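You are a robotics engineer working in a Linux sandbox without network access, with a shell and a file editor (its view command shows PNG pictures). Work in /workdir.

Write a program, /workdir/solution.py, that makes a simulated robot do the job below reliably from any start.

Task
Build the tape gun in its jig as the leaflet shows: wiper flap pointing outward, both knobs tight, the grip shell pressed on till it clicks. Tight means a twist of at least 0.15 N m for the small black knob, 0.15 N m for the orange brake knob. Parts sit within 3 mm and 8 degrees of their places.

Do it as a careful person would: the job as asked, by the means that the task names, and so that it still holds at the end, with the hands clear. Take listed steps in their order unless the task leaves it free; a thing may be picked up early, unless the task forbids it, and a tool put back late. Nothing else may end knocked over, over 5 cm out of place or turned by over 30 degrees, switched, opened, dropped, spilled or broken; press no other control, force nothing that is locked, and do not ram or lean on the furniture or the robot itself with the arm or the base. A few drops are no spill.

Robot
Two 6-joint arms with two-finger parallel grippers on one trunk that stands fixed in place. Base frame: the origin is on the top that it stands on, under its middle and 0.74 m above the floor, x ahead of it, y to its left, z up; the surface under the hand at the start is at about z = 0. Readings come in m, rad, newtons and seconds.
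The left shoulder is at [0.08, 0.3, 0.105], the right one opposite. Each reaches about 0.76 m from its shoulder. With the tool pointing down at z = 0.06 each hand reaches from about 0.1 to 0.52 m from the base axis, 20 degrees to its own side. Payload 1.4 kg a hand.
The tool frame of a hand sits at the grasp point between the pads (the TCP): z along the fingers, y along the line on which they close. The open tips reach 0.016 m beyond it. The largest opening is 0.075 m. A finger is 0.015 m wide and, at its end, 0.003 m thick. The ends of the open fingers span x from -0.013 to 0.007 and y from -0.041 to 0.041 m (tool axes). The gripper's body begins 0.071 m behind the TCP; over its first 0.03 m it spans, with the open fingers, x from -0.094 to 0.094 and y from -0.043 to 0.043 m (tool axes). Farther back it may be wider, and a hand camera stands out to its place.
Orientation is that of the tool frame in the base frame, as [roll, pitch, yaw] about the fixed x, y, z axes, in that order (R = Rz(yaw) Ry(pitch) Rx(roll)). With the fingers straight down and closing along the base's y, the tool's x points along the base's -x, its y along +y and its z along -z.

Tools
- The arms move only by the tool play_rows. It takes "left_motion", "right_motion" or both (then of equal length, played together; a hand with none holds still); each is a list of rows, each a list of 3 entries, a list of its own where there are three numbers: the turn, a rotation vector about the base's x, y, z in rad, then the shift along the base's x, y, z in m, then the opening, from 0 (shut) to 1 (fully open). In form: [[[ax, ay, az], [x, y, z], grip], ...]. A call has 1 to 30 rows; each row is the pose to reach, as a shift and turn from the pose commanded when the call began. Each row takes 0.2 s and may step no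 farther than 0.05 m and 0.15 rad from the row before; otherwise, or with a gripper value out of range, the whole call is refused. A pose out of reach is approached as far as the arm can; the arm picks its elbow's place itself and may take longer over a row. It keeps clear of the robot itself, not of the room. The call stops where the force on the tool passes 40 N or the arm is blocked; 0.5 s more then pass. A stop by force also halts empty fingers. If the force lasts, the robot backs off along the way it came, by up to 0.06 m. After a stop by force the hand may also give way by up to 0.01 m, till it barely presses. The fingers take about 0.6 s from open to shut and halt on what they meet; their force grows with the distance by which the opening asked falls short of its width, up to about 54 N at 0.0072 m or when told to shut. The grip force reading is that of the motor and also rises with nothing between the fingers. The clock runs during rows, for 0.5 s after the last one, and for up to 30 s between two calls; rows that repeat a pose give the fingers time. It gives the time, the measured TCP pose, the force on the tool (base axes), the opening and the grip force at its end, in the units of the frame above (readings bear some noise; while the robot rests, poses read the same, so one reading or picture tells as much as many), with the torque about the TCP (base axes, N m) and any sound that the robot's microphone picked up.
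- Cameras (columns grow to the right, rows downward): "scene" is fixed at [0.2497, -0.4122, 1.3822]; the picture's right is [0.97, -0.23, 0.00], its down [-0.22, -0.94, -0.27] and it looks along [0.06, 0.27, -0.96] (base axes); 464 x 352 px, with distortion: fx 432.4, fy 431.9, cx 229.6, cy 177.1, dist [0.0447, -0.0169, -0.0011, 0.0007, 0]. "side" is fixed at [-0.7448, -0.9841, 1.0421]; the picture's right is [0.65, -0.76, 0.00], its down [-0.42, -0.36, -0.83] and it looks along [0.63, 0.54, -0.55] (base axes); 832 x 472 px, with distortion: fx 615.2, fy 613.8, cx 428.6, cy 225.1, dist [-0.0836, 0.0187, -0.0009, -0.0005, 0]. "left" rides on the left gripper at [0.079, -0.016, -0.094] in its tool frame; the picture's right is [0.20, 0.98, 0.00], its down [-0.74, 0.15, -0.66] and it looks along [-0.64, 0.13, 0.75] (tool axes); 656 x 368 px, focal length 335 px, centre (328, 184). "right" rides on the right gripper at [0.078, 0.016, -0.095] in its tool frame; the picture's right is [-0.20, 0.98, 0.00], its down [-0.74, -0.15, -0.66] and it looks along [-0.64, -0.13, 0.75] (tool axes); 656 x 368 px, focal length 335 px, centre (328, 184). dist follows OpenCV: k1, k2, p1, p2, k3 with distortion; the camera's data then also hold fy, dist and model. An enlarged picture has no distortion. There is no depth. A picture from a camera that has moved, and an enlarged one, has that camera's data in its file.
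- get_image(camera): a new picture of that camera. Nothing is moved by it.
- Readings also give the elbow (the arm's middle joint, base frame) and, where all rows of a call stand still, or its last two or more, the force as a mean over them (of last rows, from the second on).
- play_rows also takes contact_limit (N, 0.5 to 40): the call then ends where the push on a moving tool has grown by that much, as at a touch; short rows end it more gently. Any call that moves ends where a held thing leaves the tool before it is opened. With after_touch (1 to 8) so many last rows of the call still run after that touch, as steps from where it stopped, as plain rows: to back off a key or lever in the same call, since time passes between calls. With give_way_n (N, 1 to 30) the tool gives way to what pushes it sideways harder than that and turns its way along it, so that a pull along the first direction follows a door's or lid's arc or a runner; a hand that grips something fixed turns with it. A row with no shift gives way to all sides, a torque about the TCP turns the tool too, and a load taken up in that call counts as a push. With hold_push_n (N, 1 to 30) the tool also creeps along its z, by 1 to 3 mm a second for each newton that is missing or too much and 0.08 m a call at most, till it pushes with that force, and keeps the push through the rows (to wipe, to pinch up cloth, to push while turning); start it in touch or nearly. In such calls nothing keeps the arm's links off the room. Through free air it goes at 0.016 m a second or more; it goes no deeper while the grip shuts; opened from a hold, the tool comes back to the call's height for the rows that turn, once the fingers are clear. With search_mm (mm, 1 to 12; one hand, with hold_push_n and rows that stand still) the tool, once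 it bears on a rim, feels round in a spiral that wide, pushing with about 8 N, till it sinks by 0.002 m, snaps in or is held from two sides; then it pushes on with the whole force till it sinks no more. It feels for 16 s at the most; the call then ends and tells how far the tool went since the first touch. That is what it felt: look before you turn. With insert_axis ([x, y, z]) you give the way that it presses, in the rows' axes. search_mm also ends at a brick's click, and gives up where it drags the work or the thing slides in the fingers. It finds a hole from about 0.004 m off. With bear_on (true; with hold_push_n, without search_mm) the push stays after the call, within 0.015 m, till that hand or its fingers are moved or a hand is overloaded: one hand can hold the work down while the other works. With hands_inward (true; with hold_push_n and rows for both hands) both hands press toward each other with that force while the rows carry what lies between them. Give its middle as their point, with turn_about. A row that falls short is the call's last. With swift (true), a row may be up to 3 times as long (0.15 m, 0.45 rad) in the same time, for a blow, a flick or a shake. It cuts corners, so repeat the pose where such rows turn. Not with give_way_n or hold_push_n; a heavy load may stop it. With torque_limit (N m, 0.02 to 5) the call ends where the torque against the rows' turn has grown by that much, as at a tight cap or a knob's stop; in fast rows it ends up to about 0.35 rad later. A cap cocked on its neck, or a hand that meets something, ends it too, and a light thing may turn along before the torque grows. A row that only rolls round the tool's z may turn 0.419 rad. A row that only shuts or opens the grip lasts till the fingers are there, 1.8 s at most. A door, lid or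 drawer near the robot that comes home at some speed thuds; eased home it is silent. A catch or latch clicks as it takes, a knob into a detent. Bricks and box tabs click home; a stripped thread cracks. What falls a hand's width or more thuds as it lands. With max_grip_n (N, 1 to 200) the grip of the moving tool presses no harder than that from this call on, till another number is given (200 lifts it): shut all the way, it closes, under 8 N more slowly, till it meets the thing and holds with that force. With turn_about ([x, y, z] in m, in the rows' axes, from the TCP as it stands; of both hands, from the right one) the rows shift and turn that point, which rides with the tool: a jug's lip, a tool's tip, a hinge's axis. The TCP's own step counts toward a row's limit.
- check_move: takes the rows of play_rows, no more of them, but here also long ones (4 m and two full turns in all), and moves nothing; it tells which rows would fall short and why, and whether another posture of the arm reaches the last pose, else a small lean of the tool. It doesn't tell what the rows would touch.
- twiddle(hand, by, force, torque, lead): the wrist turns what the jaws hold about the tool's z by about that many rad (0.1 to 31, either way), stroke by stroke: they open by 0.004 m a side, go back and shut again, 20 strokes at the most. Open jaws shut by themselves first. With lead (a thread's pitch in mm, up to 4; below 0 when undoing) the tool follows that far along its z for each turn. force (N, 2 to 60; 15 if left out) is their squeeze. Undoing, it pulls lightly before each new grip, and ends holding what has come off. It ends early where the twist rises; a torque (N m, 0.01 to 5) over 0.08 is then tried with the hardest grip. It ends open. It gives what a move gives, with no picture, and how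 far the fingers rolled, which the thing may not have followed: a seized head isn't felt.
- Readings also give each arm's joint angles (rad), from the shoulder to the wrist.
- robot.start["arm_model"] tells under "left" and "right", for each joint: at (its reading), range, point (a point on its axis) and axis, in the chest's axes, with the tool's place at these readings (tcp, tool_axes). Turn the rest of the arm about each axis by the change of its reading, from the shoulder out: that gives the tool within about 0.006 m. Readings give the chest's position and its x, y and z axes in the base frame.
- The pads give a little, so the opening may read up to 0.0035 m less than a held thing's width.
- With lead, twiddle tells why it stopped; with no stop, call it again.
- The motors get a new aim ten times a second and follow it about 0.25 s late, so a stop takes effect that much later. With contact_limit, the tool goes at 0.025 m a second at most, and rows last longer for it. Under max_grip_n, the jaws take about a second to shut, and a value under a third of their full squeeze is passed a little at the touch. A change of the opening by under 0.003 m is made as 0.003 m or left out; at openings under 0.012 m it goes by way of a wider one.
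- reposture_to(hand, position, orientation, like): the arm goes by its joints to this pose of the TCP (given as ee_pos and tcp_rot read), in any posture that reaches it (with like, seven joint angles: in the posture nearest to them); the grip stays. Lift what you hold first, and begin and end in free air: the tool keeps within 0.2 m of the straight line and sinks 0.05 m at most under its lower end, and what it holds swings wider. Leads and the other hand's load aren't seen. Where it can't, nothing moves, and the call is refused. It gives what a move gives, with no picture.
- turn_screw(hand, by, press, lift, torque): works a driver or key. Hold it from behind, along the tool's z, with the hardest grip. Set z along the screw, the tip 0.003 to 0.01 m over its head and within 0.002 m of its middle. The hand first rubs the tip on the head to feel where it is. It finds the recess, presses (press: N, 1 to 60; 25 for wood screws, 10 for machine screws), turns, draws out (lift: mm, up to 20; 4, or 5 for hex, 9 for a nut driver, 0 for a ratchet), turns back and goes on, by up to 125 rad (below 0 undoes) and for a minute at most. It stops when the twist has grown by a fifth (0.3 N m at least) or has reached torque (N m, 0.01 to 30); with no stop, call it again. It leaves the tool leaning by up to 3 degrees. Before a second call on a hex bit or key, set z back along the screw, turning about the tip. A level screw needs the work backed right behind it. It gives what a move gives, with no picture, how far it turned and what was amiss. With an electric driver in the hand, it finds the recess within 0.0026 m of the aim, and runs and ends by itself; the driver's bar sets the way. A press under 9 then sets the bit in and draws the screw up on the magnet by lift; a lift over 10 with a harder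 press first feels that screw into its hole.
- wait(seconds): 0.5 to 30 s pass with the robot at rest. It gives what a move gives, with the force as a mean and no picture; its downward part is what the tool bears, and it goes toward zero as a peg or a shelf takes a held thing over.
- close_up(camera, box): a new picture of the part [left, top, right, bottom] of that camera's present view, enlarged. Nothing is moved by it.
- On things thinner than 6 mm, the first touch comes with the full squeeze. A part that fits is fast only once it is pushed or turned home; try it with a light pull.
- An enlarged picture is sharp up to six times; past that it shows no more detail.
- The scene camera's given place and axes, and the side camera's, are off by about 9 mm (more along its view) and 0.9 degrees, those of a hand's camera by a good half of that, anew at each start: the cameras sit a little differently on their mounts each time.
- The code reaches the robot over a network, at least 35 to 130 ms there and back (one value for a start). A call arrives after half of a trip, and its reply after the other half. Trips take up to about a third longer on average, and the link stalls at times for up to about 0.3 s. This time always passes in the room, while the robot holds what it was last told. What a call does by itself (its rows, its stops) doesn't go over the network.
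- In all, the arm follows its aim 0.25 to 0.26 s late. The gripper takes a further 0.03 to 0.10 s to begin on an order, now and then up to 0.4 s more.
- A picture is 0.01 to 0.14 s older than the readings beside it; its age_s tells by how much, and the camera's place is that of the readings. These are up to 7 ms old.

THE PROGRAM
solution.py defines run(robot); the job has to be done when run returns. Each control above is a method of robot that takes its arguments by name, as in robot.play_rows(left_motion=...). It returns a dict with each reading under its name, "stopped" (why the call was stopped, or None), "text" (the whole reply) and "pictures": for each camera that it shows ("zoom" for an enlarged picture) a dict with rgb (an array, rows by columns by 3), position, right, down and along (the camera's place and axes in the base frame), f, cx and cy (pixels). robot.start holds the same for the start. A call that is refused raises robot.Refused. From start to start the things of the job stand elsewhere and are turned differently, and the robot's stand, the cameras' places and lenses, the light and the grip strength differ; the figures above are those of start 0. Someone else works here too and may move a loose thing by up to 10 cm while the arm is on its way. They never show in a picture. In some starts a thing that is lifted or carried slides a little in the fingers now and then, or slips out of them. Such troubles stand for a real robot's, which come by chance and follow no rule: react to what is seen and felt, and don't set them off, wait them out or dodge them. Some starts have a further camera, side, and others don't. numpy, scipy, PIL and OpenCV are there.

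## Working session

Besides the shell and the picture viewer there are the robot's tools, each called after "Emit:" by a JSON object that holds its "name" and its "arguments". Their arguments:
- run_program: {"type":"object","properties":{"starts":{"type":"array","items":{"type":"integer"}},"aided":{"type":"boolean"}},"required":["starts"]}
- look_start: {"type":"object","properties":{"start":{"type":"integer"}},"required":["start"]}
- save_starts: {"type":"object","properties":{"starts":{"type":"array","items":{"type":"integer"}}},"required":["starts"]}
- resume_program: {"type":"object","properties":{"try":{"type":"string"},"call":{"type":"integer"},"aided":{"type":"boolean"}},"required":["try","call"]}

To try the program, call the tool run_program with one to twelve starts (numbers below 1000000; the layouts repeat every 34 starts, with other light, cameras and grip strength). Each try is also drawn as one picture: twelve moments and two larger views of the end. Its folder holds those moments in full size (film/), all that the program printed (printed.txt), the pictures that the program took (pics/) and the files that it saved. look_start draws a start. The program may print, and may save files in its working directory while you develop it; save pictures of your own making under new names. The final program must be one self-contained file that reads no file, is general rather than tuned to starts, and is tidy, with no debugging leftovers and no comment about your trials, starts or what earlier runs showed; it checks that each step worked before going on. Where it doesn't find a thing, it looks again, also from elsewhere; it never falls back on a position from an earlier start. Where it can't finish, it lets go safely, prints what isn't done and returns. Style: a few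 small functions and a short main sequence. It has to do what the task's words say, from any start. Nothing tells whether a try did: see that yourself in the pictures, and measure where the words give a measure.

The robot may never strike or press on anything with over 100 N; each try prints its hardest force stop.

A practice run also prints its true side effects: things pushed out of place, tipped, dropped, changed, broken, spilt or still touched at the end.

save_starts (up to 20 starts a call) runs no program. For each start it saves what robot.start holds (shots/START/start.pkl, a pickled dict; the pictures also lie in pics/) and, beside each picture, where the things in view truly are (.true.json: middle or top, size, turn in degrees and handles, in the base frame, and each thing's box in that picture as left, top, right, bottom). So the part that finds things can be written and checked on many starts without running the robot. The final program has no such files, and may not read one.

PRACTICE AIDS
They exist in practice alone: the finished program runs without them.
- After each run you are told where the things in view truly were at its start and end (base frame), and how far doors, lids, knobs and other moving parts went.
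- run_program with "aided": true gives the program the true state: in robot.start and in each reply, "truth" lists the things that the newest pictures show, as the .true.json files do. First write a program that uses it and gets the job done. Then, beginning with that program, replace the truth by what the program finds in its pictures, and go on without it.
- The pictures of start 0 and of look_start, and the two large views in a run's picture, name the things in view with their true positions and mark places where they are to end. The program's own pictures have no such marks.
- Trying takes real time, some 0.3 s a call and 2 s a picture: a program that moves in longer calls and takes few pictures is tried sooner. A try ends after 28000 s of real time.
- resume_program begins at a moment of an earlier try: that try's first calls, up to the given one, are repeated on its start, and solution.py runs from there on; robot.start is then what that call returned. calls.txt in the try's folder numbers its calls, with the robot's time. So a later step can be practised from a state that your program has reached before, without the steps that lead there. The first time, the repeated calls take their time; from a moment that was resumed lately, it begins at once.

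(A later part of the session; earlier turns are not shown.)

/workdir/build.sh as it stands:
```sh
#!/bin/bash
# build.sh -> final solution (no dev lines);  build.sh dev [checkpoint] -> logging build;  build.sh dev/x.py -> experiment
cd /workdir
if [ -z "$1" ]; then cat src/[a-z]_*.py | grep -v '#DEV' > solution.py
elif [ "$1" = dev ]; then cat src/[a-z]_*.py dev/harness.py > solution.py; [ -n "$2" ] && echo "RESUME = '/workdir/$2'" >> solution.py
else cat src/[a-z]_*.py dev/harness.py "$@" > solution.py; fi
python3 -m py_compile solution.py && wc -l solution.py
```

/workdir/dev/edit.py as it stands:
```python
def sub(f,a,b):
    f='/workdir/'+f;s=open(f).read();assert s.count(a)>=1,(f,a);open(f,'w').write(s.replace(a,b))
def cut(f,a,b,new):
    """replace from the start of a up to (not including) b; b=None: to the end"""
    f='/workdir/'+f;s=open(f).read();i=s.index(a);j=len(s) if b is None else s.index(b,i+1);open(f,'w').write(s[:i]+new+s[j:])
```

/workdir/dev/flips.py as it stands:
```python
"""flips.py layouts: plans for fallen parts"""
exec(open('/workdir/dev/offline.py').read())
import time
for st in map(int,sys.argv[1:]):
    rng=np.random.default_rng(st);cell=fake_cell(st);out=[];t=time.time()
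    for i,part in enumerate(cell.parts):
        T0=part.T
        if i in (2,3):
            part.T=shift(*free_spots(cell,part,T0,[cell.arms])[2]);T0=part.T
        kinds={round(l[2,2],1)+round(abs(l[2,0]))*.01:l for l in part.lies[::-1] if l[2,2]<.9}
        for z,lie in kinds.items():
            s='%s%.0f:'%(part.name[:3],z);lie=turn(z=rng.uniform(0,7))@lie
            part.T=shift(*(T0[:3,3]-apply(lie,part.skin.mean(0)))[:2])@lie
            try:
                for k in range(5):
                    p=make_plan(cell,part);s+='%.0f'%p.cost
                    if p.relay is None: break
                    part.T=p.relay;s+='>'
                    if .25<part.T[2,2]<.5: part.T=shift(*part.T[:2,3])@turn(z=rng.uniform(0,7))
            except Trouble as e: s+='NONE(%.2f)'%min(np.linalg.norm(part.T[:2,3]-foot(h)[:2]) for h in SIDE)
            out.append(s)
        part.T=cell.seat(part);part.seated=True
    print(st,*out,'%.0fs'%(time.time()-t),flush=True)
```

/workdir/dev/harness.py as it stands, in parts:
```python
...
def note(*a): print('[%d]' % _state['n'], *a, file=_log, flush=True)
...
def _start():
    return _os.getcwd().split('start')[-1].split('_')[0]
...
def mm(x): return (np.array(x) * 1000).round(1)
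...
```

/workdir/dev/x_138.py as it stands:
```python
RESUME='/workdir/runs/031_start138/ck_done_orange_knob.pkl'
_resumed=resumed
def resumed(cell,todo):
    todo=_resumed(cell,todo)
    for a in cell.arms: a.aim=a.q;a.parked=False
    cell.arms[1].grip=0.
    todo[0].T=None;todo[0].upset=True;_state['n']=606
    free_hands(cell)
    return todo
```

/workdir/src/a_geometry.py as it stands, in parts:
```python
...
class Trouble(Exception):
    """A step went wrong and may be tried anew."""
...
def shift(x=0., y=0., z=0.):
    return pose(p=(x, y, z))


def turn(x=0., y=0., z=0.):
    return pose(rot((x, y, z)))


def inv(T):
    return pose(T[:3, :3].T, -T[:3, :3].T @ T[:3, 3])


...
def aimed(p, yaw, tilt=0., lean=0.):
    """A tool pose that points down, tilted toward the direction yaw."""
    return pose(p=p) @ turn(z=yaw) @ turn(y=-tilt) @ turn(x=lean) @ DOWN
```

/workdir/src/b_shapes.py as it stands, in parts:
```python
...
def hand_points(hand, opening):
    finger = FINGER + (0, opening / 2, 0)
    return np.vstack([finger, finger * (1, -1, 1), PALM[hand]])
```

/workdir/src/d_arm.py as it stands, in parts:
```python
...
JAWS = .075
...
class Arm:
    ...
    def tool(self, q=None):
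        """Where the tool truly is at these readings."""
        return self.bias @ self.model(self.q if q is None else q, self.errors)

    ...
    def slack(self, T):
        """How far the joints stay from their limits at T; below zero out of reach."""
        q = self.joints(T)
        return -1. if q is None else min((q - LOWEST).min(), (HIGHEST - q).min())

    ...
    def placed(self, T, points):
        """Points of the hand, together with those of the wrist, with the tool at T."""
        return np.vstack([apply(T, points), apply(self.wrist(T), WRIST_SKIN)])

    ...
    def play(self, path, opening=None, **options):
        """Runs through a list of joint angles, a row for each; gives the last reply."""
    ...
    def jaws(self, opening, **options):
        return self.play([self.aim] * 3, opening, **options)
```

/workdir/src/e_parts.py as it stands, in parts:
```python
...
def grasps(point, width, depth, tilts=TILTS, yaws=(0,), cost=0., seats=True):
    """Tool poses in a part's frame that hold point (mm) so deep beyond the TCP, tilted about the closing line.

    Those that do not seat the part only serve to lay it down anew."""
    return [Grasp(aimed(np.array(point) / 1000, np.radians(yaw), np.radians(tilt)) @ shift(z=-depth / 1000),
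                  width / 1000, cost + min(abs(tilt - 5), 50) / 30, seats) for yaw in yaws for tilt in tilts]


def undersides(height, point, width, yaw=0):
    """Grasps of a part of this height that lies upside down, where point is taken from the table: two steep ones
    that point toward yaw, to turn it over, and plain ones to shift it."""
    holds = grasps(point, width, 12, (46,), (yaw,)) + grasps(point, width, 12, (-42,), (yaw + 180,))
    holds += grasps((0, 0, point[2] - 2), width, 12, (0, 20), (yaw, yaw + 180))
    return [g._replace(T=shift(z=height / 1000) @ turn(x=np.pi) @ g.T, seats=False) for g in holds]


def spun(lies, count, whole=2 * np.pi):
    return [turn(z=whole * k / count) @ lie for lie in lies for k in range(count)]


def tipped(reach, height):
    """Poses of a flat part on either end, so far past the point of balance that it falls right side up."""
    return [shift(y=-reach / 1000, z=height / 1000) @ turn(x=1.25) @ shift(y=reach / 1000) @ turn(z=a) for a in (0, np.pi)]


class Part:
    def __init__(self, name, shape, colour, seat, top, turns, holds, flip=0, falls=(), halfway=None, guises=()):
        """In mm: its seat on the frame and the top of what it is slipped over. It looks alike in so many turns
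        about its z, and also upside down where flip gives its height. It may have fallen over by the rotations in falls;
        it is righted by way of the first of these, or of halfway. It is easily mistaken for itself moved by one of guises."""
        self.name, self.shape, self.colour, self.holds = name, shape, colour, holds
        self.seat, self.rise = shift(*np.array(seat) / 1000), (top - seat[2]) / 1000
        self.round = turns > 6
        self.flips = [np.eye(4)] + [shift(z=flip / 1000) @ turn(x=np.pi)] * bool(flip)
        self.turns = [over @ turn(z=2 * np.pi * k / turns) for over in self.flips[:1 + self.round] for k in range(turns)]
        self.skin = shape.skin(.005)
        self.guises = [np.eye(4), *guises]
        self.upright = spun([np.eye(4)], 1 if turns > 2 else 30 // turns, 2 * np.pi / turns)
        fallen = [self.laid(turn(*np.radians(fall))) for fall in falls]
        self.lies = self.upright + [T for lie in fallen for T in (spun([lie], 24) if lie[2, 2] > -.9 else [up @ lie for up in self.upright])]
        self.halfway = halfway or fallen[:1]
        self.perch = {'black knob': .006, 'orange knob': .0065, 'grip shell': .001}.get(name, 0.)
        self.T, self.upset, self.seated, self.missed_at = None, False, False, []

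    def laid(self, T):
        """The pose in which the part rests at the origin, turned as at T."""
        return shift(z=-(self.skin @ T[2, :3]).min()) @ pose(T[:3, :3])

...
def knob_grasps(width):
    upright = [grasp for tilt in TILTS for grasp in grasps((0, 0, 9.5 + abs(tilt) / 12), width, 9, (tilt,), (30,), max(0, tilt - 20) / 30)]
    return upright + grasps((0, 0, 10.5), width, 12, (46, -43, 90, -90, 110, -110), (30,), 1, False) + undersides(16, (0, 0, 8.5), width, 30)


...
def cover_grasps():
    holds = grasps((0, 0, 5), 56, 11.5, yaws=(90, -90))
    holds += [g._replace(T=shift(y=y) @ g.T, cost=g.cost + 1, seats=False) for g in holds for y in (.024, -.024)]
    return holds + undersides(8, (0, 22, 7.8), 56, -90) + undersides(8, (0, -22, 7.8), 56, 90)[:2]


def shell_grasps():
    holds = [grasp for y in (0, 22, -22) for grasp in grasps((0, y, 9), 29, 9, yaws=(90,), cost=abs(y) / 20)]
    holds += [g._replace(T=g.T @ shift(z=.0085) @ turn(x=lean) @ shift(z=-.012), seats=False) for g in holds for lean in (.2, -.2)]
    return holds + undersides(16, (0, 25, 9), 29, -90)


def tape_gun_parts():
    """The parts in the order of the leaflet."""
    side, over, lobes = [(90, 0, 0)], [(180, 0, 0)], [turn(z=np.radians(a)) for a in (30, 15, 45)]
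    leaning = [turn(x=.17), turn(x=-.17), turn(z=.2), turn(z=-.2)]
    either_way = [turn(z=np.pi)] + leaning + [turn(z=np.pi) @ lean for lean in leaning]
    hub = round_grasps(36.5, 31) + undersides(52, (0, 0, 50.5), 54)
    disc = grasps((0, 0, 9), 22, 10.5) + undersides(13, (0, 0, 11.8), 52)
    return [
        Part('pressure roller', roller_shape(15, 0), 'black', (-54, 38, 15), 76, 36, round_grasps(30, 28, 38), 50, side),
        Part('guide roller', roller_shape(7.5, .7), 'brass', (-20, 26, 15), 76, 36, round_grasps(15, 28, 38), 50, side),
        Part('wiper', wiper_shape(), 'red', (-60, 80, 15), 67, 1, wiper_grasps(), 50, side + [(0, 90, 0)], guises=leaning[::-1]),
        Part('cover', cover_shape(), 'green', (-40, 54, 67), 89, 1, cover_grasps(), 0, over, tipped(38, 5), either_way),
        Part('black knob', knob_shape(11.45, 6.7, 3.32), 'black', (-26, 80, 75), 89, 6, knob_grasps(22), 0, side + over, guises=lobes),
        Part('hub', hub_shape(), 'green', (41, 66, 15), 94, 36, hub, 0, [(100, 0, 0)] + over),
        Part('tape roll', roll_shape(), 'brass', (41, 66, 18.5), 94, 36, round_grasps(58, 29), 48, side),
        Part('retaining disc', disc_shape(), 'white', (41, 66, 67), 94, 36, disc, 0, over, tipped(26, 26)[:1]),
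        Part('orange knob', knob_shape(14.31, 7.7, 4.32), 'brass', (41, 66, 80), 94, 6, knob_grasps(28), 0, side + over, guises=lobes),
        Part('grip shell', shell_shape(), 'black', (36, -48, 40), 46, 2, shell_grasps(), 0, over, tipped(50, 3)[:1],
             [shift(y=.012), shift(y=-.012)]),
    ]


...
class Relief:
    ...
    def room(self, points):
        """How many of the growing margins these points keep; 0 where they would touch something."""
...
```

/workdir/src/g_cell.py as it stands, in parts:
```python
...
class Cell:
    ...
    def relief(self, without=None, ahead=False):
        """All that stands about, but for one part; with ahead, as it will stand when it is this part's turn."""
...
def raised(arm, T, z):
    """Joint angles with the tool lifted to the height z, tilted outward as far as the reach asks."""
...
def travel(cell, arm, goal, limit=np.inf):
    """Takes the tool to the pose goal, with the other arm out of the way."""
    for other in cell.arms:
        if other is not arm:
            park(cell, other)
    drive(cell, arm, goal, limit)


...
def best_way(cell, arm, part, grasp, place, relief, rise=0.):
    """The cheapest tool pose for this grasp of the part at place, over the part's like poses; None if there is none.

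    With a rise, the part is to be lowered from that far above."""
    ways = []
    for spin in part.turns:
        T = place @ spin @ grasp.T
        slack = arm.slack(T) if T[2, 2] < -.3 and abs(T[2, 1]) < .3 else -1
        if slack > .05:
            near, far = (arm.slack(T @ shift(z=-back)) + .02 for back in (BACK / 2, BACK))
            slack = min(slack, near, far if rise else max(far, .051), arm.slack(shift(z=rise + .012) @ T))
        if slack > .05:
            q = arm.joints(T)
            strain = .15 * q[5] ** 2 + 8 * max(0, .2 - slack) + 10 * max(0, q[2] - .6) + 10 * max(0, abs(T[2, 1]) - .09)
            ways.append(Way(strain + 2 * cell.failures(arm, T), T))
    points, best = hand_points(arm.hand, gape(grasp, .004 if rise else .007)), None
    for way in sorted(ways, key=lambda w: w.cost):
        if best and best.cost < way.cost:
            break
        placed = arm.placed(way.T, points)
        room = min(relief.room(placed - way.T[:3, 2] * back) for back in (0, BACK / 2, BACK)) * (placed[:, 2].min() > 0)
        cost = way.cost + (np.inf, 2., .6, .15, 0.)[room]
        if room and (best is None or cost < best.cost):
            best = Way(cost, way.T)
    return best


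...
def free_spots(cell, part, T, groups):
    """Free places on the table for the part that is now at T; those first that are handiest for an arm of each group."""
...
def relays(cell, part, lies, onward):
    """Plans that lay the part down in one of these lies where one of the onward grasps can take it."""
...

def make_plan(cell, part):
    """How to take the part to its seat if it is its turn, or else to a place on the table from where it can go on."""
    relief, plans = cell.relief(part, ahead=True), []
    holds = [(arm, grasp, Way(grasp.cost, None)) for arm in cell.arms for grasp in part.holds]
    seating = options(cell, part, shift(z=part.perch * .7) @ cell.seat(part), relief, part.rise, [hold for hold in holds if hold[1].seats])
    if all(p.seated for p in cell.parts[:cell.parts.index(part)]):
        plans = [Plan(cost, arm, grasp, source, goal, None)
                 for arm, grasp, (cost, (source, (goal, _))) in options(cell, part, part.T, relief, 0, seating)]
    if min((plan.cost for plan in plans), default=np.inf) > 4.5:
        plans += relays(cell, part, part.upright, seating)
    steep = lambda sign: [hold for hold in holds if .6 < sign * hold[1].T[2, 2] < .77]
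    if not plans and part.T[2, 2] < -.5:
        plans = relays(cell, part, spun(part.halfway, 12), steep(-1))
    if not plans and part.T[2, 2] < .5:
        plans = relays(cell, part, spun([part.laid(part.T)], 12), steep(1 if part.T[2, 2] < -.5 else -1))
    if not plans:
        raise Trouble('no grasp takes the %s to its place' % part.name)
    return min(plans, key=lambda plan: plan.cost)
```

View /workdir/runs/033_start138/film.png

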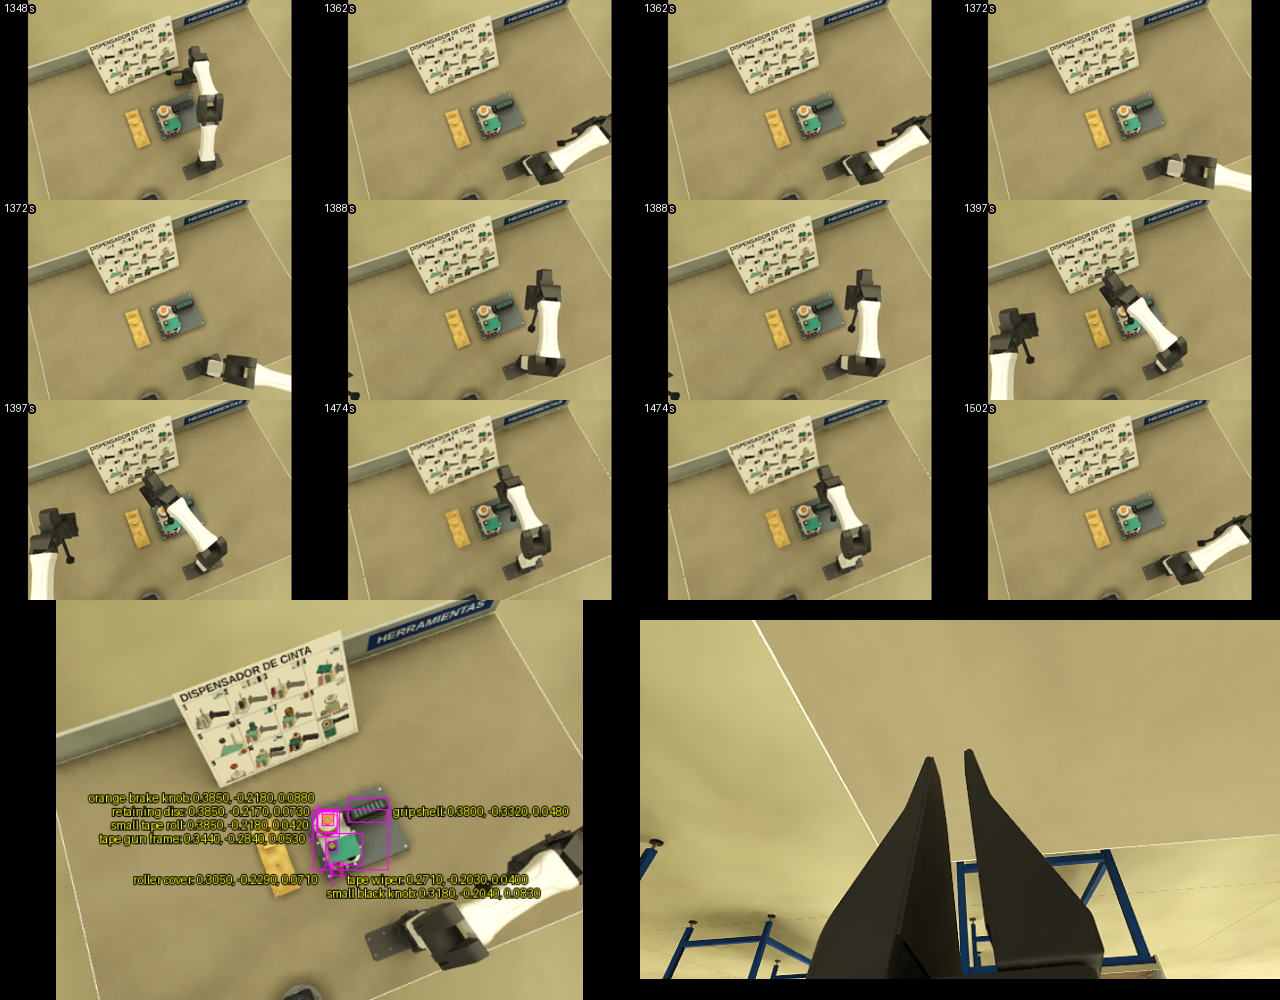

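```bash
cd /workdir && ls runs/033_start138/film runs/032_start138/film | head -40; head -5 runs/033_start138/calls.txt | cut -c1-200; sed -n '604,612p' runs/033_start138/calls.txt | cut -c1-200; sed -n '604,612p' runs/032_start138/calls.txt | cut -c1-200; for r in 032 033; do head -1 runs/${r}_start138/log.jsonl | cut -c1-900; done
```

```text
runs/032_start138/film:
00_0s.png
01_61s.png
02_126s.png
03_215s.png
04_352s.png
05_562s.png
06_911s.png
07_1126s.png
08_1362s.png
09_1487s.png
10_1612s.png
11_1739s.png

runs/033_start138/film:
00_1348s.png
01_1362s.png
02_1362s.png
03_1372s.png
04_1372s.png
05_1388s.png
06_1388s.png
07_1397s.png
08_1397s.png
09_1474s.png
10_1474s.png
11_1502s.png
1 1.5 s play_rows
2 3.5 s play_rows
3 8.0 s play_rows
4 8.0 s get_image
5 9.5 s play_rows
604 1346.9 s play_rows
605 1348.0 s play_rows
606 1352.1 s play_rows
607 1353.6 s play_rows
608 1355.5 s play_rows
609 1357.0 s play_rows
610 1361.6 s play_rows
611 1361.7 s get_image
612 1361.8 s close_up
604 1346.9 s play_rows
605 1348.0 s play_rows
606 1350.3 s play_rows
607 1351.8 s play_rows
608 1353.9 s play_rows
609 1355.4 s play_rows
610 1361.5 s play_rows
611 1361.5 s get_image
612 1361.6 s close_up
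{"n": 0, "call": "start", "kw": {}, "r": {"stopped": "stopped in row 6 (right hand): the held thing left the tool; the commanded pose is now the measured one", "text": "time_s: 1350.3\nleft_ee_pos: [0.1116, 0.5475, 0.2023]\nleft_tcp_rot: [3.136, 0.208, -1.697]\nleft_force: [-0.2, -0.7, -0.9]\nleft_moment: [-0.01, -0.02, -0.02]\nleft_opening: 0.0347\nleft_grasp_force: 0.0\nleft_joint angles: [-1.363, -0.051, 0.0, 1.548, 1.438, 1.593, 0.079]\nleft_elbow: [0.061, 0.3058, 0.3689]\nright_ee_pos: [0.491, -0.3752, 0.1019]\nright_tcp_rot: [3.131, -0.061, 1.407]\nright_force: [1.0, 0.5, 0.6]\nright_moment: [0.01, 0.02, 0.02]\nright_opening: 0.0\nright_grasp_force: 39.5\nright_joint angles: [-0.297, 0.695, 0.0, 0.99, 1.454, 1.508, 1.438]\nright_elbow: [0.2411, -0.355, 0.308]\nright joints allow a turn about the tool's z of: [0.524, -0.524]\nchest position: [0.0, 0.0002, 0.1049]\nchest axes: [[1.0,
{"n": 0, "call": "start", "kw": {}, "r": {"stopped": null, "text": "time_s: 1352.1\nleft_ee_pos: [0.1116, 0.5475, 0.2023]\nleft_tcp_rot: [3.136, 0.208, -1.697]\nleft_force: [-0.2, -0.7, -0.9]\nleft_mean force: [-0.08, -0.2, -0.12]\nleft_moment: [0.0, 0.0, -0.04]\nleft_opening: 0.0347\nleft_grasp_force: 0.1\nleft_joint angles: [-1.363, -0.051, 0.0, 1.548, 1.438, 1.593, 0.079]\nleft_elbow: [0.061, 0.3061, 0.369]\nright_ee_pos: [0.3815, -0.3272, 0.0787]\nright_tcp_rot: [-3.1, -0.075, 1.562]\nright_force: [0.3, 0.5, 0.7]\nright_mean force: [0.21, 0.09, 0.33]\nright_moment: [0.01, 0.0, -0.01]\nright_opening: 0.0292\nright_grasp_force: 53.9\nright_joint angles: [-0.25, 0.286, 0.0, 1.698, 1.216, 1.508, 1.326]\nright_elbow: [0.1521, -0.3228, 0.358]\nright joints allow a turn about the tool's z of: [0.698, -3.491]\nchest position: [0.0, 0.0002, 0.1049]\nchest axes: [[1.0, 0.0, 0.0], [0.0, 1.0, 0.
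```

```bash
cd /workdir && sed -i "s/_state\['n'\]=606/_state['n']=610/; s/^    free_hands(cell)//; s/^    cell.arms\[1\].grip=0.//" dev/x_138.py && ./build.sh dev/x_138.py
```

```text
1923 solution.py
```

Emit:
{"name": "resume_program", "arguments": {"try": "032_start138", "call": 610, "aided": false}}

```text
start 138: the program ran to its end; ended at 3064 s after 1066 calls; force stops 0; side effects: none; picture: runs/034_start138/film.png
truly, at the start (base frame, m): pressure roller middle [0.455, 0.1, 0.025], turned -100.0 degrees; guide roller middle [0.523, -0.301, 0.025], turned 2.0 degrees; tape wiper middle [0.49, -0.196, 0.025], turned 39.0 degrees; roller cover middle [0.413, -0.06, 0.02], turned -90.0 degrees; tape hub middle [0.539, -0.558, 0.026], turned -120.0 degrees; small tape roll middle [0.145, -0.512, 0.024], turned 98.0 degrees; retaining disc middle [0.261, -0.475, 0.007], turned 122.0 degrees; small black knob middle [0.321, 0.035, 0.008], turned -146.0 degrees; orange brake knob middle [0.218, -0.372, 0.008], turned 89.0 degrees; grip shell middle [0.508, -0.387, 0.008], turned -11.0 degrees; tape gun frame middle [0.344, -0.284, 0.053], turned 0.0 degrees
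truly, at the end (base frame, m): guide roller middle [0.324, -0.257, 0.04], turned -6.0 degrees; tape wiper middle [0.271, -0.203, 0.04], turned 0.0 degrees; roller cover middle [0.305, -0.229, 0.071], turned 0.0 degrees; small tape roll middle [0.385, -0.218, 0.042], turned 176.0 degrees; retaining disc middle [0.385, -0.217, 0.073], turned 171.0 degrees; small black knob middle [0.318, -0.204, 0.083], turned -163.0 degrees; orange brake knob middle [0.385, -0.218, 0.088], turned 22.0 degrees; grip shell middle [0.022, -0.468, 0.015], turned -149.0 degrees; tape gun frame middle [0.344, -0.284, 0.053], turned 0.0 degrees
Trying anew, since the grip shell is not where it was.
Trying anew, since the grip shell is not where it was.
Trying anew, since the grip shell is nowhere to be seen.
Trying anew, since the grip shell is not where it was.
Trying anew, since the grip shell is nowhere to be seen.
Trying anew, since the grip shell is not where it was.
Trying anew, since the grip shell is not where it was.
Trying anew, since the grip shell is nowhere to be seen.
Trying anew, since the grip shell is not where it was.
Trying anew, since the grip shell is not where it was.
Trying anew, since the grip shell is not where it was.
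Trying anew, since the grip shell is not where it was.
Stopped: the grip shell is not fitted. Not done: grip shell.
```

```bash
cd /workdir && head -60 runs/034_start138/log.txt | cut -c1-150; ls runs/034_start138/film
```

```text
[612]    heard thud
[660] found grip shell 0.56 [  16.7 -477.    15.5] -1.0
[665]    jig not seen 0.0 0
[666]    lies {1: (0.22, 687), -1: (0.38, 392)}
[667]    fit 1 grip shell share 0.39 n 402 d [ 0.  -0.6 -0.8] z [ -85.3 -160.7 -983.3]
[670]    jig not seen 0.0 0
[671]    lies {1: (0.2, 640), -1: (0.46, 381)}
[672]    fit 2 grip shell share 0.63 n 316 d [ -8.   -1.6 -11.7] z [-530.2 -341.  -776.3]
[675]    jig not seen 0.0 0
[676]    lies {1: (0.13, 678), -1: (0.37, 395)}
[677]    fit 3 grip shell share 0.40 n 396 d [-0.1 -0.2 -0.2] z [ -58.2 -120.8 -991. ]
[680]    jig not seen 0.0 0
[681]    lies {1: (0.27, 215), -1: (0.52, 357)}
[682]    fit 4 grip shell share 0.52 n 356 d [0.5 0.  0.8] z [ -23.3  -60.7 -997.9]
[682] grip shell right cost 4.7 relay [-0.0161 -0.0534 -0.9984] [ 0.0543  0.0127 -0.9984]
[686]    fit 5 grip shell share 0.41 n 313 d [9.1 8.3 2.4] z [ 171.   -46.5 -984.2]
[686] TROUBLE the grip shell is not where it was
[737] found grip shell 0.56 [  16.7 -477.    15.5] -1.0
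[742]    jig not seen 0.0 0
[743]    lies {1: (0.22, 675), -1: (0.38, 396)}
[744]    fit 6 grip shell share 0.40 n 396 d [ 1.3 -4.1 -3.2] z [-102.2 -131.2 -986.1]
[747]    jig not seen 0.0 0
[748]    lies {1: (0.2, 377), -1: (0.45, 375)}
[749]    fit 7 grip shell share 0.62 n 323 d [-10.6  -2.1 -15.3] z [-438.3 -283.4 -852.9]
[752]    jig not seen 0.0 0
[753]    lies {1: (0.13, 684), -1: (0.35, 393)}
[754]    fit 8 grip shell share 0.39 n 402 d [-1.4  2.8  1.6] z [ -36.8 -145.3 -988.7]
[757]    jig not seen 0.0 0
[758]    lies {1: (0.27, 650), -1: (0.23, 168)}
[759]    fit 9 grip shell share 0.36 n 624 d [ 5.6  7.1 12.4] z [-208.6 -115.2  971.2]
[759] TROUBLE the grip shell is not where it was
[814]    fit 10 jig share 0.65 n 197 d [-0.4  0.9 -0.9]
[815]    fit 11 grip shell share 0.87 n 134 d [  2.7  -2.4 -21.4] z [ 95.3  15.5 995.3]
[818]    fit 12 jig share 0.69 n 149 d [ 0.3 -0.4 -0.3]
[819]    fit 13 grip shell share 0.35 n 562 d [  0.2   1.  -12.7] z [-239.3   14.3  970.8]
[905] TROUBLE the grip shell is nowhere to be seen
[954] found grip shell 0.56 [  18.1 -476.1   15.5] -1.0
[959]    jig not seen 0.0 0
[960]    lies {1: (0.23, 675), -1: (0.38, 396)}
[961]    fit 14 grip shell share 0.40 n 397 d [-0.2 -1.5 -2.9] z [-133.  -150.3 -979.7]
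[964]    jig not seen 0.0 0
[965]    lies {1: (0.22, 669), -1: (0.28, 159)}
[966]    fit 15 grip shell share 0.31 n 668 d [-5.6 -3.1  4.6] z [194.1 126.3 972.8]
[966] TROUBLE the grip shell is not where it was
[1021]    fit 16 jig share 0.64 n 190 d [-0.3  0.5  0.5]
[1022]    fit 17 grip shell share 0.81 n 116 d [  3.6   4.6 -23.3] z [  91.9 -167.3  981.6]
[1025]    fit 18 jig share 0.71 n 149 d [ 0.3 -0.2 -0.6]
[1026]    fit 19 grip shell share 0.34 n 560 d [  0.2   0.9 -12.7] z [-235.5    0.6  971.9]
[1112] TROUBLE the grip shell is nowhere to be seen
[1161] found grip shell 0.56 [   7.3 -465.1   15.5] -1.0
[1166]    jig not seen 0.6977905048501841 54
[1167]    lies {1: (0.15, 603), -1: (0.3, 328)}
[1168]    fit 20 grip shell share 0.37 n 387 d [-7.9  1.7 -3. ] z [ 119.9  -31.4 -992.3]
[1172]    jig not seen 0.0 0
[1173]    lies {1: (0.29, 643), -1: (0.47, 375)}
[1174]    fit 21 grip shell share 0.62 n 320 d [ -6.7  -3.4 -16.2] z [-298.3 -216.6 -929.6]
[1177]    jig not seen 0.0 0
[1178]    lies {1: (0.09, 556), -1: (0.29, 276)}
[1179]    fit 22 grip shell share 0.46 n 300 d [ 1.   7.7 11.1] z [-187.2 -281.6 -941.1]
[1182]    jig not seen 0.0 0
00_1348s.png
01_1486s.png
02_1624s.png
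03_1855s.png
04_1963s.png
05_2221s.png
06_2431s.png
07_2700s.png
08_2815s.png
09_2901s.png
10_2982s.png
11_3064s.png
```

View /workdir/runs/034_start138/film.png

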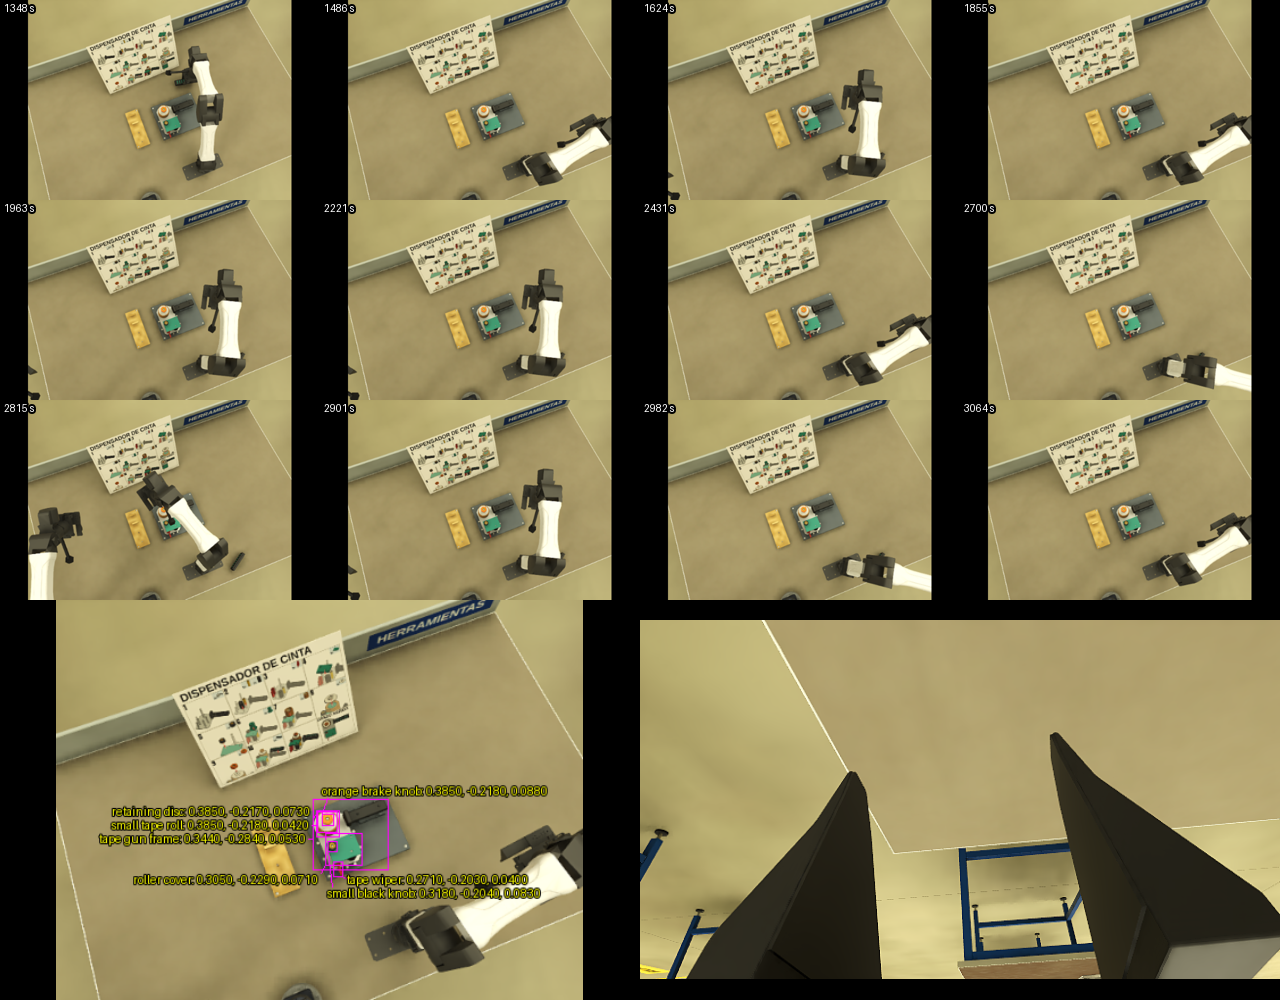

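```bash
cd /workdir && python3 - <<'E'
import sys;sys.path.insert(0,'dev')
from edit import *
f='src/e_parts.py'
cut(f,'def undersides(','def spun(','''def upside_down(height):
    return shift(z=height / 1000) @ turn(x=np.pi)


def fallen_grasps(lie, point, width, yaw=0):
    """Grasps of a part that has fallen to the pose lie, where point is taken from the table: two steep ones
    that point toward yaw, to turn it over, and plain ones to shift it."""
    holds = grasps(point, width, 12, (46,), (yaw,)) + grasps(point, width, 12, (-42,), (yaw + 180,))
    holds += grasps((point[0], 0, point[2] - 2), width, 12, (0, 20), (yaw, yaw + 180))
    return [g._replace(T=inv(lie) @ g.T, seats=False) for g in holds]


''')
sub(f,"undersides(16, (0, 0, 8.5), width, 30)","fallen_grasps(upside_down(16), (0, 0, 8.5), width, 30)")
sub(f,"    return holds + undersides(8, (0, 22, 7.8), 56, -90) + undersides(8, (0, -22, 7.8), 56, 90)[:2]","    return holds + fallen_grasps(upside_down(8), (0, 22, 7.8), 56, -90) + fallen_grasps(upside_down(8), (0, -22, 7.8), 56, 90)[:2]")
sub(f,"    return holds + undersides(16, (0, 25, 9), 29, -90)","""    holds += fallen_grasps(upside_down(16), (0, 25, 9), 29, -90)
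    return holds + [grasp for end in (1, -1) for grasp in fallen_grasps(turn(y=np.pi / 2), (8, 25 * end, 0), 16, -90 * end)]""")
sub(f,"undersides(13, (0, 0, 11.8), 52)","fallen_grasps(upside_down(13), (0, 0, 11.8), 52)")
sub(f,"undersides(52, (0, 0, 50.5), 54)","fallen_grasps(upside_down(52), (0, 0, 50.5), 54)")
sub(f,"[shift(z=flip / 1000) @ turn(x=np.pi)] * bool(flip)","[upside_down(flip)] * bool(flip)")
sub(f,"shell_grasps(), 0, over, tipped(50, 3)[:1],","shell_grasps(), 0, over + [(0, 90, 0)], tipped(50, 3)[:1],")
f='src/g_cell.py'
cut(f,"    steep = lambda sign:","    if not plans:\n        raise Trouble('no grasp",'''    for lies, T in ((part.halfway, np.eye(4)), ([part.laid(part.T)], part.T)) if part.T[2, 2] < .5 else ():
        plans = plans or relays(cell, part, spun(lies, 12), [hold for hold in holds if is_steep(part, hold[1], T)])
''')
sub(f,"def make_plan(",'''def is_steep(part, grasp, T):
    """Whether the grasp, with the part at T, is tilted enough to give it a quarter turn."""
    return any(abs(y) < .15 and -.77 < z < -.6 for _, y, z, _ in ((T @ spin @ grasp.T)[2] for spin in part.turns))


def make_plan(''')
sub(f,"abs(T[2, 1]) < .3 else","abs(T[2, 1]) < .33 else")
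E
(python3 dev/flips.py 0 2 7 3 4 5 > /tmp/f1 & python3 dev/flips.py 6 8 9 10 11 12 > /tmp/f2; wait; cat /tmp/f1 /tmp/f2)
```

```text
0 pre0:8>0 gui0:6>0 wip0:5>9>1 wip0:3>5>1 cov-1:9>2 bla-1:8>6>1 bla0:NONE(0.52) hub-1:6>4>0 hub-0:5>3>0 tap0:3>0 ret-1:6>1 ora-1:6>5>1 ora0:7>4>1 gri0:NONE(0.46) gri-1:7>1 21s
2 pre0:3>0 gui0:4>3>0 wip0:5>4>1 wip0:3>4>1 cov-1:3>5>1 bla-1:6>3 bla0:7>3 hub-1:5>3>0 hub-0:3>0 tap0:8>0 ret-1:6>1 ora-1:10>4 ora0:9>3 gri0:3>6>1 gri-1:3>6>1 22s
7 pre0:6>0 gui0:5>1 wip0:4>9>1 wip0:3>4>1 cov-1:5>1 bla-1:6>5>1 bla0:7 hub-1:7>5>1 hub-0:5>3>1 tap0:4>1 ret-1:5>3 ora-1:12>7 ora0:9>5>1 gri0:7>1 gri-1:10>1 20s
3 pre0:5>0 gui0:4>0 wip0:4>4>1 wip0:9>2 cov-1:11>2 bla-1:16>10>1 bla0:6>3 hub-1:5>4>0 hub-0:4>3>0 tap0:4>0 ret-1:6>1 ora-1:11>5>0 ora0:9 gri0:7>1 gri-1:5>2 17s
4 pre0:6>0 gui0:4>3>0 wip0:5>5>2 wip0:3>4>1 cov-1:3>5>1 bla-1:7>8>1 bla0:7>3 hub-1:5>3>0 hub-0:8>0 tap0:3 ret-1:6>1 ora-1:10>5>0 ora0:7>5>0 gri0:8>1 gri-1:6>5>1 22s
5 pre0:5>4>0 gui0:5>4>1 wip0:10>1 wip0:4>6>3 cov-1:3>10>2>1 bla-1:6>3 bla0:8>6>1 hub-1:5>3>0 hub-0:4>0 tap0:4>0 ret-1:8>3 ora-1:18>15>2 ora0:11>1 gri0:7>1 gri-1:6>1 26s
6 pre0:6>0 gui0:5>0 wip0:4>5>2 wip0:5>1 cov-1:3>6>2>1 bla-1:3>6>6>1 bla0:NONE(0.49) hub-1:5>3>0 hub-0:5>3>0 tap0:5>0 ret-1:7>1 ora-1:8>5>0 ora0:7>3 gri0:7>1 gri-1:6>1 25s
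8 pre0:4>0 gui0:5>0 wip0:7>1 wip0:4>1 cov-1:3>6>1 bla-1:6>5>1 bla0:5>1 hub-1:5>3>0 hub-0:5>0 tap0:3>0 ret-1:5>1 ora-1:7>11>5>0 ora0:NONE(0.18) gri0:7>1 gri-1:4>6>1 18s
9 pre0:7>1 gui0:5>0 wip0:8>1 wip0:3>5>1 cov-1:5>5>2>1 bla-1:7>7>1 bla0:5>1 hub-1:4>3>0 hub-0:5>3>0 tap0:3>0 ret-1:5>3 ora-1:5>4>0 ora0:4>0 gri0:6>1 gri-1:5>1 22s
10 pre0:2 gui0:NONE(0.29) wip0:5>4>1 wip0:3>5>1 cov-1:8>3>1 bla-1:10>5>1 bla0:7>3 hub-1:5>4>1 hub-0:4>1 tap0:4>1 ret-1:6>1 ora-1:6>3 ora0:5>1 gri0:7>1 gri-1:6>1 16s
11 pre0:7>1 gui0:4>0 wip0:9>1 wip0:4>6>1 cov-1:3>10>1 bla-1:9>7>1 bla0:6>3 hub-1:7>6>0 hub-0:NONE(0.55) tap0:4 ret-1:8>3 ora-1:12>7 ora0:6 gri0:10>1 gri-1:7>1 17s
12 pre0:3>0 gui0:NONE(0.69) wip0:5>5>4>1 wip0:3>4>1 cov-1:10>3 bla-1:9>12>1 bla0:8>5>1 hub-1:6>4>1 hub-0:4>3>1 tap0:4>1 ret-1:6>1 ora-1:5>5>1 ora0:6>5>1 gri0:7>1 gri-1:11>1 17s
```

```bash
cd /workdir && cat > dev/x_drop.py <<'E'
# practice only: lets each part fall once, turned at random, to exercise the recovery
_pick=pick;_dropped=set();_rng=np.random.default_rng(int(_start()))
def pick(cell,part):
    plan=_pick(cell,part)
    if part.name in _dropped or (part.name=='wiper' and plan.relay is not None): return plan
    _dropped.add(part.name);arm=plan.arm
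    spots=free_spots(cell,part,arm.tool()@arm.load.T,[[arm]])[:14]
    pts=hand_points(arm.hand,JAWS);relief=cell.relief()
    for k in range(3000):
        p=spots[_rng.integers(len(spots))]
        T=aimed(p+(0,0,_rng.uniform(.05,.1)),_rng.uniform(0,7),_rng.uniform(-1.4,1.4),_rng.uniform(-.7,.7))
        pl=arm.placed(T,pts)
        if (T@arm.load.T)[2,2]<_rng.uniform(.1,.5) and arm.slack(T)>.1 and pl[:,2].min()>.02 and relief.room(pl)==4: break
    else: return plan
    travel(cell,arm,T);note('DROP',part.name,mm(T[:3,3]),(T@arm.load.T)[2,:3])
    arm.load=None;arm.jaws(JAWS);arm.play([raised(arm,T,T[2,3]+z) for z in (.01,.02,.03,.04,.05)]);cell.trying=None
    raise Trouble('the %s was dropped for practice'%part.name)
E
./build.sh dev/x_drop.py
```

```text
1938 solution.py
```

Emit:
{"name": "run_program", "arguments": {"starts": [150,151,155,157], "aided": true}}

```text
start 150: the program ran to its end; ended at 1625 s after 761 calls; force stops 0; side effects: none; picture: runs/035_start150/film.png
truly, at the start (base frame, m): pressure roller middle [0.115, 0.125, 0.025], turned 96.0 degrees; guide roller middle [0.371, 0.223, 0.025], turned -54.0 degrees; tape wiper middle [0.25, 0.486, 0.025], turned -54.0 degrees; roller cover middle [0.335, 0.292, 0.02], turned -87.0 degrees; tape hub middle [0.334, -0.279, 0.026], turned -110.0 degrees; small tape roll middle [0.139, -0.057, 0.024], turned -34.0 degrees; retaining disc middle [0.444, -0.188, 0.007], turned -22.0 degrees; small black knob middle [0.419, 0.41, 0.008], turned -36.0 degrees; orange brake knob middle [0.431, -0.062, 0.008], turned -112.0 degrees; grip shell middle [0.446, 0.133, 0.008], turned 13.0 degrees; tape gun frame middle [0.294, 0.066, 0.053], turned 0.0 degrees; tape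 gun leaflet middle [0.641, 0.082, 0.133], turned -95.0 degrees
truly, at the end (base frame, m): pressure roller middle [0.241, 0.103, 0.04], turned -48.0 degrees; guide roller middle [0.274, 0.092, 0.04], turned 150.0 degrees; tape wiper middle [0.221, 0.146, 0.04], turned 0.0 degrees; roller cover middle [0.136, -0.235, 0.004], turned -16.0 degrees; tape hub middle [0.334, -0.276, 0.026], turned -110.0 degrees; small tape roll middle [0.139, -0.057, 0.024], turned -34.0 degrees; retaining disc middle [0.444, -0.188, 0.007], turned -22.0 degrees; small black knob middle [0.423, 0.408, 0.008], turned -18.0 degrees; orange brake knob middle [0.431, -0.062, 0.008], turned -112.0 degrees; grip shell middle [0.446, 0.133, 0.008], turned 13.0 degrees
Trying anew, since the pressure roller was dropped for practice.
Trying anew, since the guide roller was dropped for practice.
Trying anew, since the left arm was held up on its way.
Trying anew, since the wiper was dropped for practice.
Trying anew, since the cover was dropped for practice.
Trying anew, since no grasp takes the cover to its place.
Trying anew, since no grasp takes the cover to its place.
Trying anew, since no grasp takes the cover to its place.
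Trying anew, since no grasp takes the cover to its place.
Trying anew, since no grasp takes the cover to its place.
Trying anew, since no grasp takes the cover to its place.
Trying anew, since no grasp takes the cover to its place.
Trying anew, since no grasp takes the cover to its place.
Trying anew, since no grasp takes the cover to its place.
Trying anew, since no grasp takes the cover to its place.
Trying anew, since no grasp takes the cover to its place.
Stopped: the cover is not fitted. Not done: cover, black knob, hub, tape roll, retaining disc, orange knob, grip shell.

start 151: the program ran to its end; ended at 1628 s after 784 calls; force stops 0; side effects: none; picture: runs/035_start151/film.png
truly, at the start (base frame, m): pressure roller middle [0.22, 0.225, 0.025], turned 35.0 degrees; guide roller middle [0.418, 0.536, 0.025], turned -80.0 degrees; tape wiper middle [0.144, 0.227, 0.025], turned 71.0 degrees; roller cover middle [0.412, 0.344, 0.02], turned -88.0 degrees; tape hub middle [0.225, -0.077, 0.026], turned -6.0 degrees; small tape roll middle [0.389, -0.074, 0.024], turned 55.0 degrees; retaining disc middle [0.188, -0.183, 0.007], turned -8.0 degrees; small black knob middle [0.236, 0.383, 0.008], turned 132.0 degrees; orange brake knob middle [0.373, -0.161, 0.008], turned -164.0 degrees; grip shell middle [0.486, -0.007, 0.008], turned 159.0 degrees; tape gun frame middle [0.344, 0.116, 0.053], turned 0.0 degrees; tape gun leaflet middle [0.672, 0.234, 0.133], turned -84.0 degrees
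truly, at the end (base frame, m): pressure roller middle [0.29, 0.155, 0.04], turned -57.0 degrees; guide roller middle [0.323, 0.143, 0.04], turned -132.0 degrees; tape wiper middle [0.27, 0.196, 0.04], turned 0.0 degrees; roller cover middle [0.181, -0.104, 0.006], turned 36.0 degrees; tape hub middle [0.225, -0.077, 0.026], turned -6.0 degrees; small tape roll middle [0.389, -0.074, 0.024], turned 55.0 degrees; retaining disc middle [0.188, -0.183, 0.007], turned -8.0 degrees; small black knob middle [0.236, 0.383, 0.008], turned 132.0 degrees; orange brake knob middle [0.373, -0.161, 0.008], turned -164.0 degrees; grip shell middle [0.486, -0.007, 0.008], turned 159.0 degrees
Trying anew, since the pressure roller was dropped for practice.
Trying anew, since the guide roller was dropped for practice.
Trying anew, since the wiper was dropped for practice.
Trying anew, since the cover was dropped for practice.
Trying anew, since no grasp takes the cover to its place.
Trying anew, since no grasp takes the cover to its place.
Trying anew, since no grasp takes the cover to its place.
Trying anew, since no grasp takes the cover to its place.
Trying anew, since no grasp takes the cover to its place.
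Trying anew, since no grasp takes the cover to its place.
Trying anew, since no grasp takes the cover to its place.
Trying anew, since no grasp takes the cover to its place.
Trying anew, since no grasp takes the cover to its place.
Trying anew, since no grasp takes the cover to its place.
Trying anew, since no grasp takes the cover to its place.
Stopped: the cover is not fitted. Not done: cover, black knob, hub, tape roll, retaining disc, orange knob, grip shell.

start 155: the program ran to its end; ended at 2180 s after 1099 calls; force stops 0; side effects: none; picture: runs/035_start155/film.png
truly, at the start (base frame, m): pressure roller middle [0.215, 0.133, 0.025], turned -17.0 degrees; guide roller middle [0.279, 0.42, 0.025], turned 59.0 degrees; tape wiper middle [0.266, -0.065, 0.025], turned 49.0 degrees; roller cover middle [0.408, 0.333, 0.02], turned -92.0 degrees; tape hub middle [0.373, -0.038, 0.026], turned 136.0 degrees; small tape roll middle [0.505, 0.162, 0.024], turned 33.0 degrees; retaining disc middle [0.525, -0.008, 0.007], turned -87.0 degrees; small black knob middle [0.479, 0.261, 0.008], turned 62.0 degrees; orange brake knob middle [0.45, -0.199, 0.008], turned 88.0 degrees; grip shell middle [0.363, -0.194, 0.008], turned -123.0 degrees; tape gun frame middle [0.344, 0.116, 0.053], turned 0.0 degrees; tape gun leaflet middle [0.689, 0.099, 0.133], turned -86.0 degrees
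truly, at the end (base frame, m): 
Trying anew, since the pressure roller was dropped for practice.
Trying anew, since the guide roller was dropped for practice.
Trying anew, since the wiper was dropped for practice.
Trying anew, since the cover was dropped for practice.
Trying anew, since the black knob was dropped for practice.
Trying anew, since no grasp takes the black knob to its place.
Trying anew, since the fingers missed the black knob.
Trying anew, since no grasp takes the black knob to its place.
Trying anew, since no grasp takes the black knob to its place.
Trying anew, since no grasp takes the black knob to its place.
Trying anew, since the black knob is not where it was.
Trying anew, since the black knob is nowhere to be seen.
Trying anew, since the black knob is not where it was.
Trying anew, since the black knob is nowhere to be seen.
Trying anew, since no grasp takes the black knob to its place.
Trying anew, since the black knob is not where it was.
Stopped: the black knob is not fitted. Not done: black knob, hub, tape roll, retaining disc, orange knob, grip shell.

start 157: the program ran to its end; ended at 1044 s after 558 calls; force stops 0; side effects: none; picture: runs/035_start157/film.png
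truly, at the start (base frame, m): pressure roller middle [0.215, 0.316, 0.025], turned -69.0 degrees; guide roller middle [0.492, 0.314, 0.025], turned 45.0 degrees; tape wiper middle [0.169, 0.021, 0.025], turned 71.0 degrees; roller cover middle [0.379, 0.139, 0.019], turned -101.0 degrees; tape hub middle [0.517, -0.147, 0.026], turned 107.0 degrees; small tape roll middle [0.493, -0.263, 0.024], turned -164.0 degrees; retaining disc middle [0.35, -0.285, 0.007], turned -108.0 degrees; small black knob middle [0.263, 0.227, 0.008], turned 53.0 degrees; orange brake knob middle [0.128, -0.07, 0.008], turned 52.0 degrees; grip shell middle [0.504, -0.374, 0.008], turned 154.0 degrees; tape gun frame middle [0.344, -0.084, 0.053], turned 0.0 degrees; tape gun leaflet middle [0.687, -0.094, 0.133], turned -84.0 degrees
truly, at the end (base frame, m): pressure roller middle [0.289, -0.047, 0.04], turned -52.0 degrees; guide roller middle [0.323, -0.058, 0.04], turned -107.0 degrees; tape wiper middle [0.307, -0.281, 0.009], turned -55.0 degrees; roller cover middle [0.379, 0.139, 0.019], turned -101.0 degrees; tape hub middle [0.517, -0.147, 0.026], turned 107.0 degrees; small tape roll middle [0.493, -0.263, 0.024], turned -164.0 degrees; retaining disc middle [0.351, -0.285, 0.007], turned -108.0 degrees; small black knob middle [0.263, 0.227, 0.008], turned 53.0 degrees; orange brake knob middle [0.128, -0.07, 0.008], turned 52.0 degrees; grip shell middle [0.504, -0.374, 0.008], turned 154.0 degrees
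Trying anew, since the pressure roller was dropped for practice.
Trying anew, since the guide roller was dropped for practice.
Trying anew, since the wiper was dropped for practice.
Trying anew, since no grasp takes the wiper to its place.
Trying anew, since no grasp takes the wiper to its place.
Trying anew, since no grasp takes the wiper to its place.
Trying anew, since no grasp takes the wiper to its place.
Trying anew, since no grasp takes the wiper to its place.
Trying anew, since no grasp takes the wiper to its place.
Trying anew, since no grasp takes the wiper to its place.
Trying anew, since no grasp takes the wiper to its place.
Trying anew, since no grasp takes the wiper to its place.
Trying anew, since no grasp takes the wiper to its place.
Trying anew, since no grasp takes the wiper to its place.
Stopped: the wiper is not fitted. Not done: wiper, cover, black knob, hub, tape roll, retaining disc, orange knob, grip shell.
```

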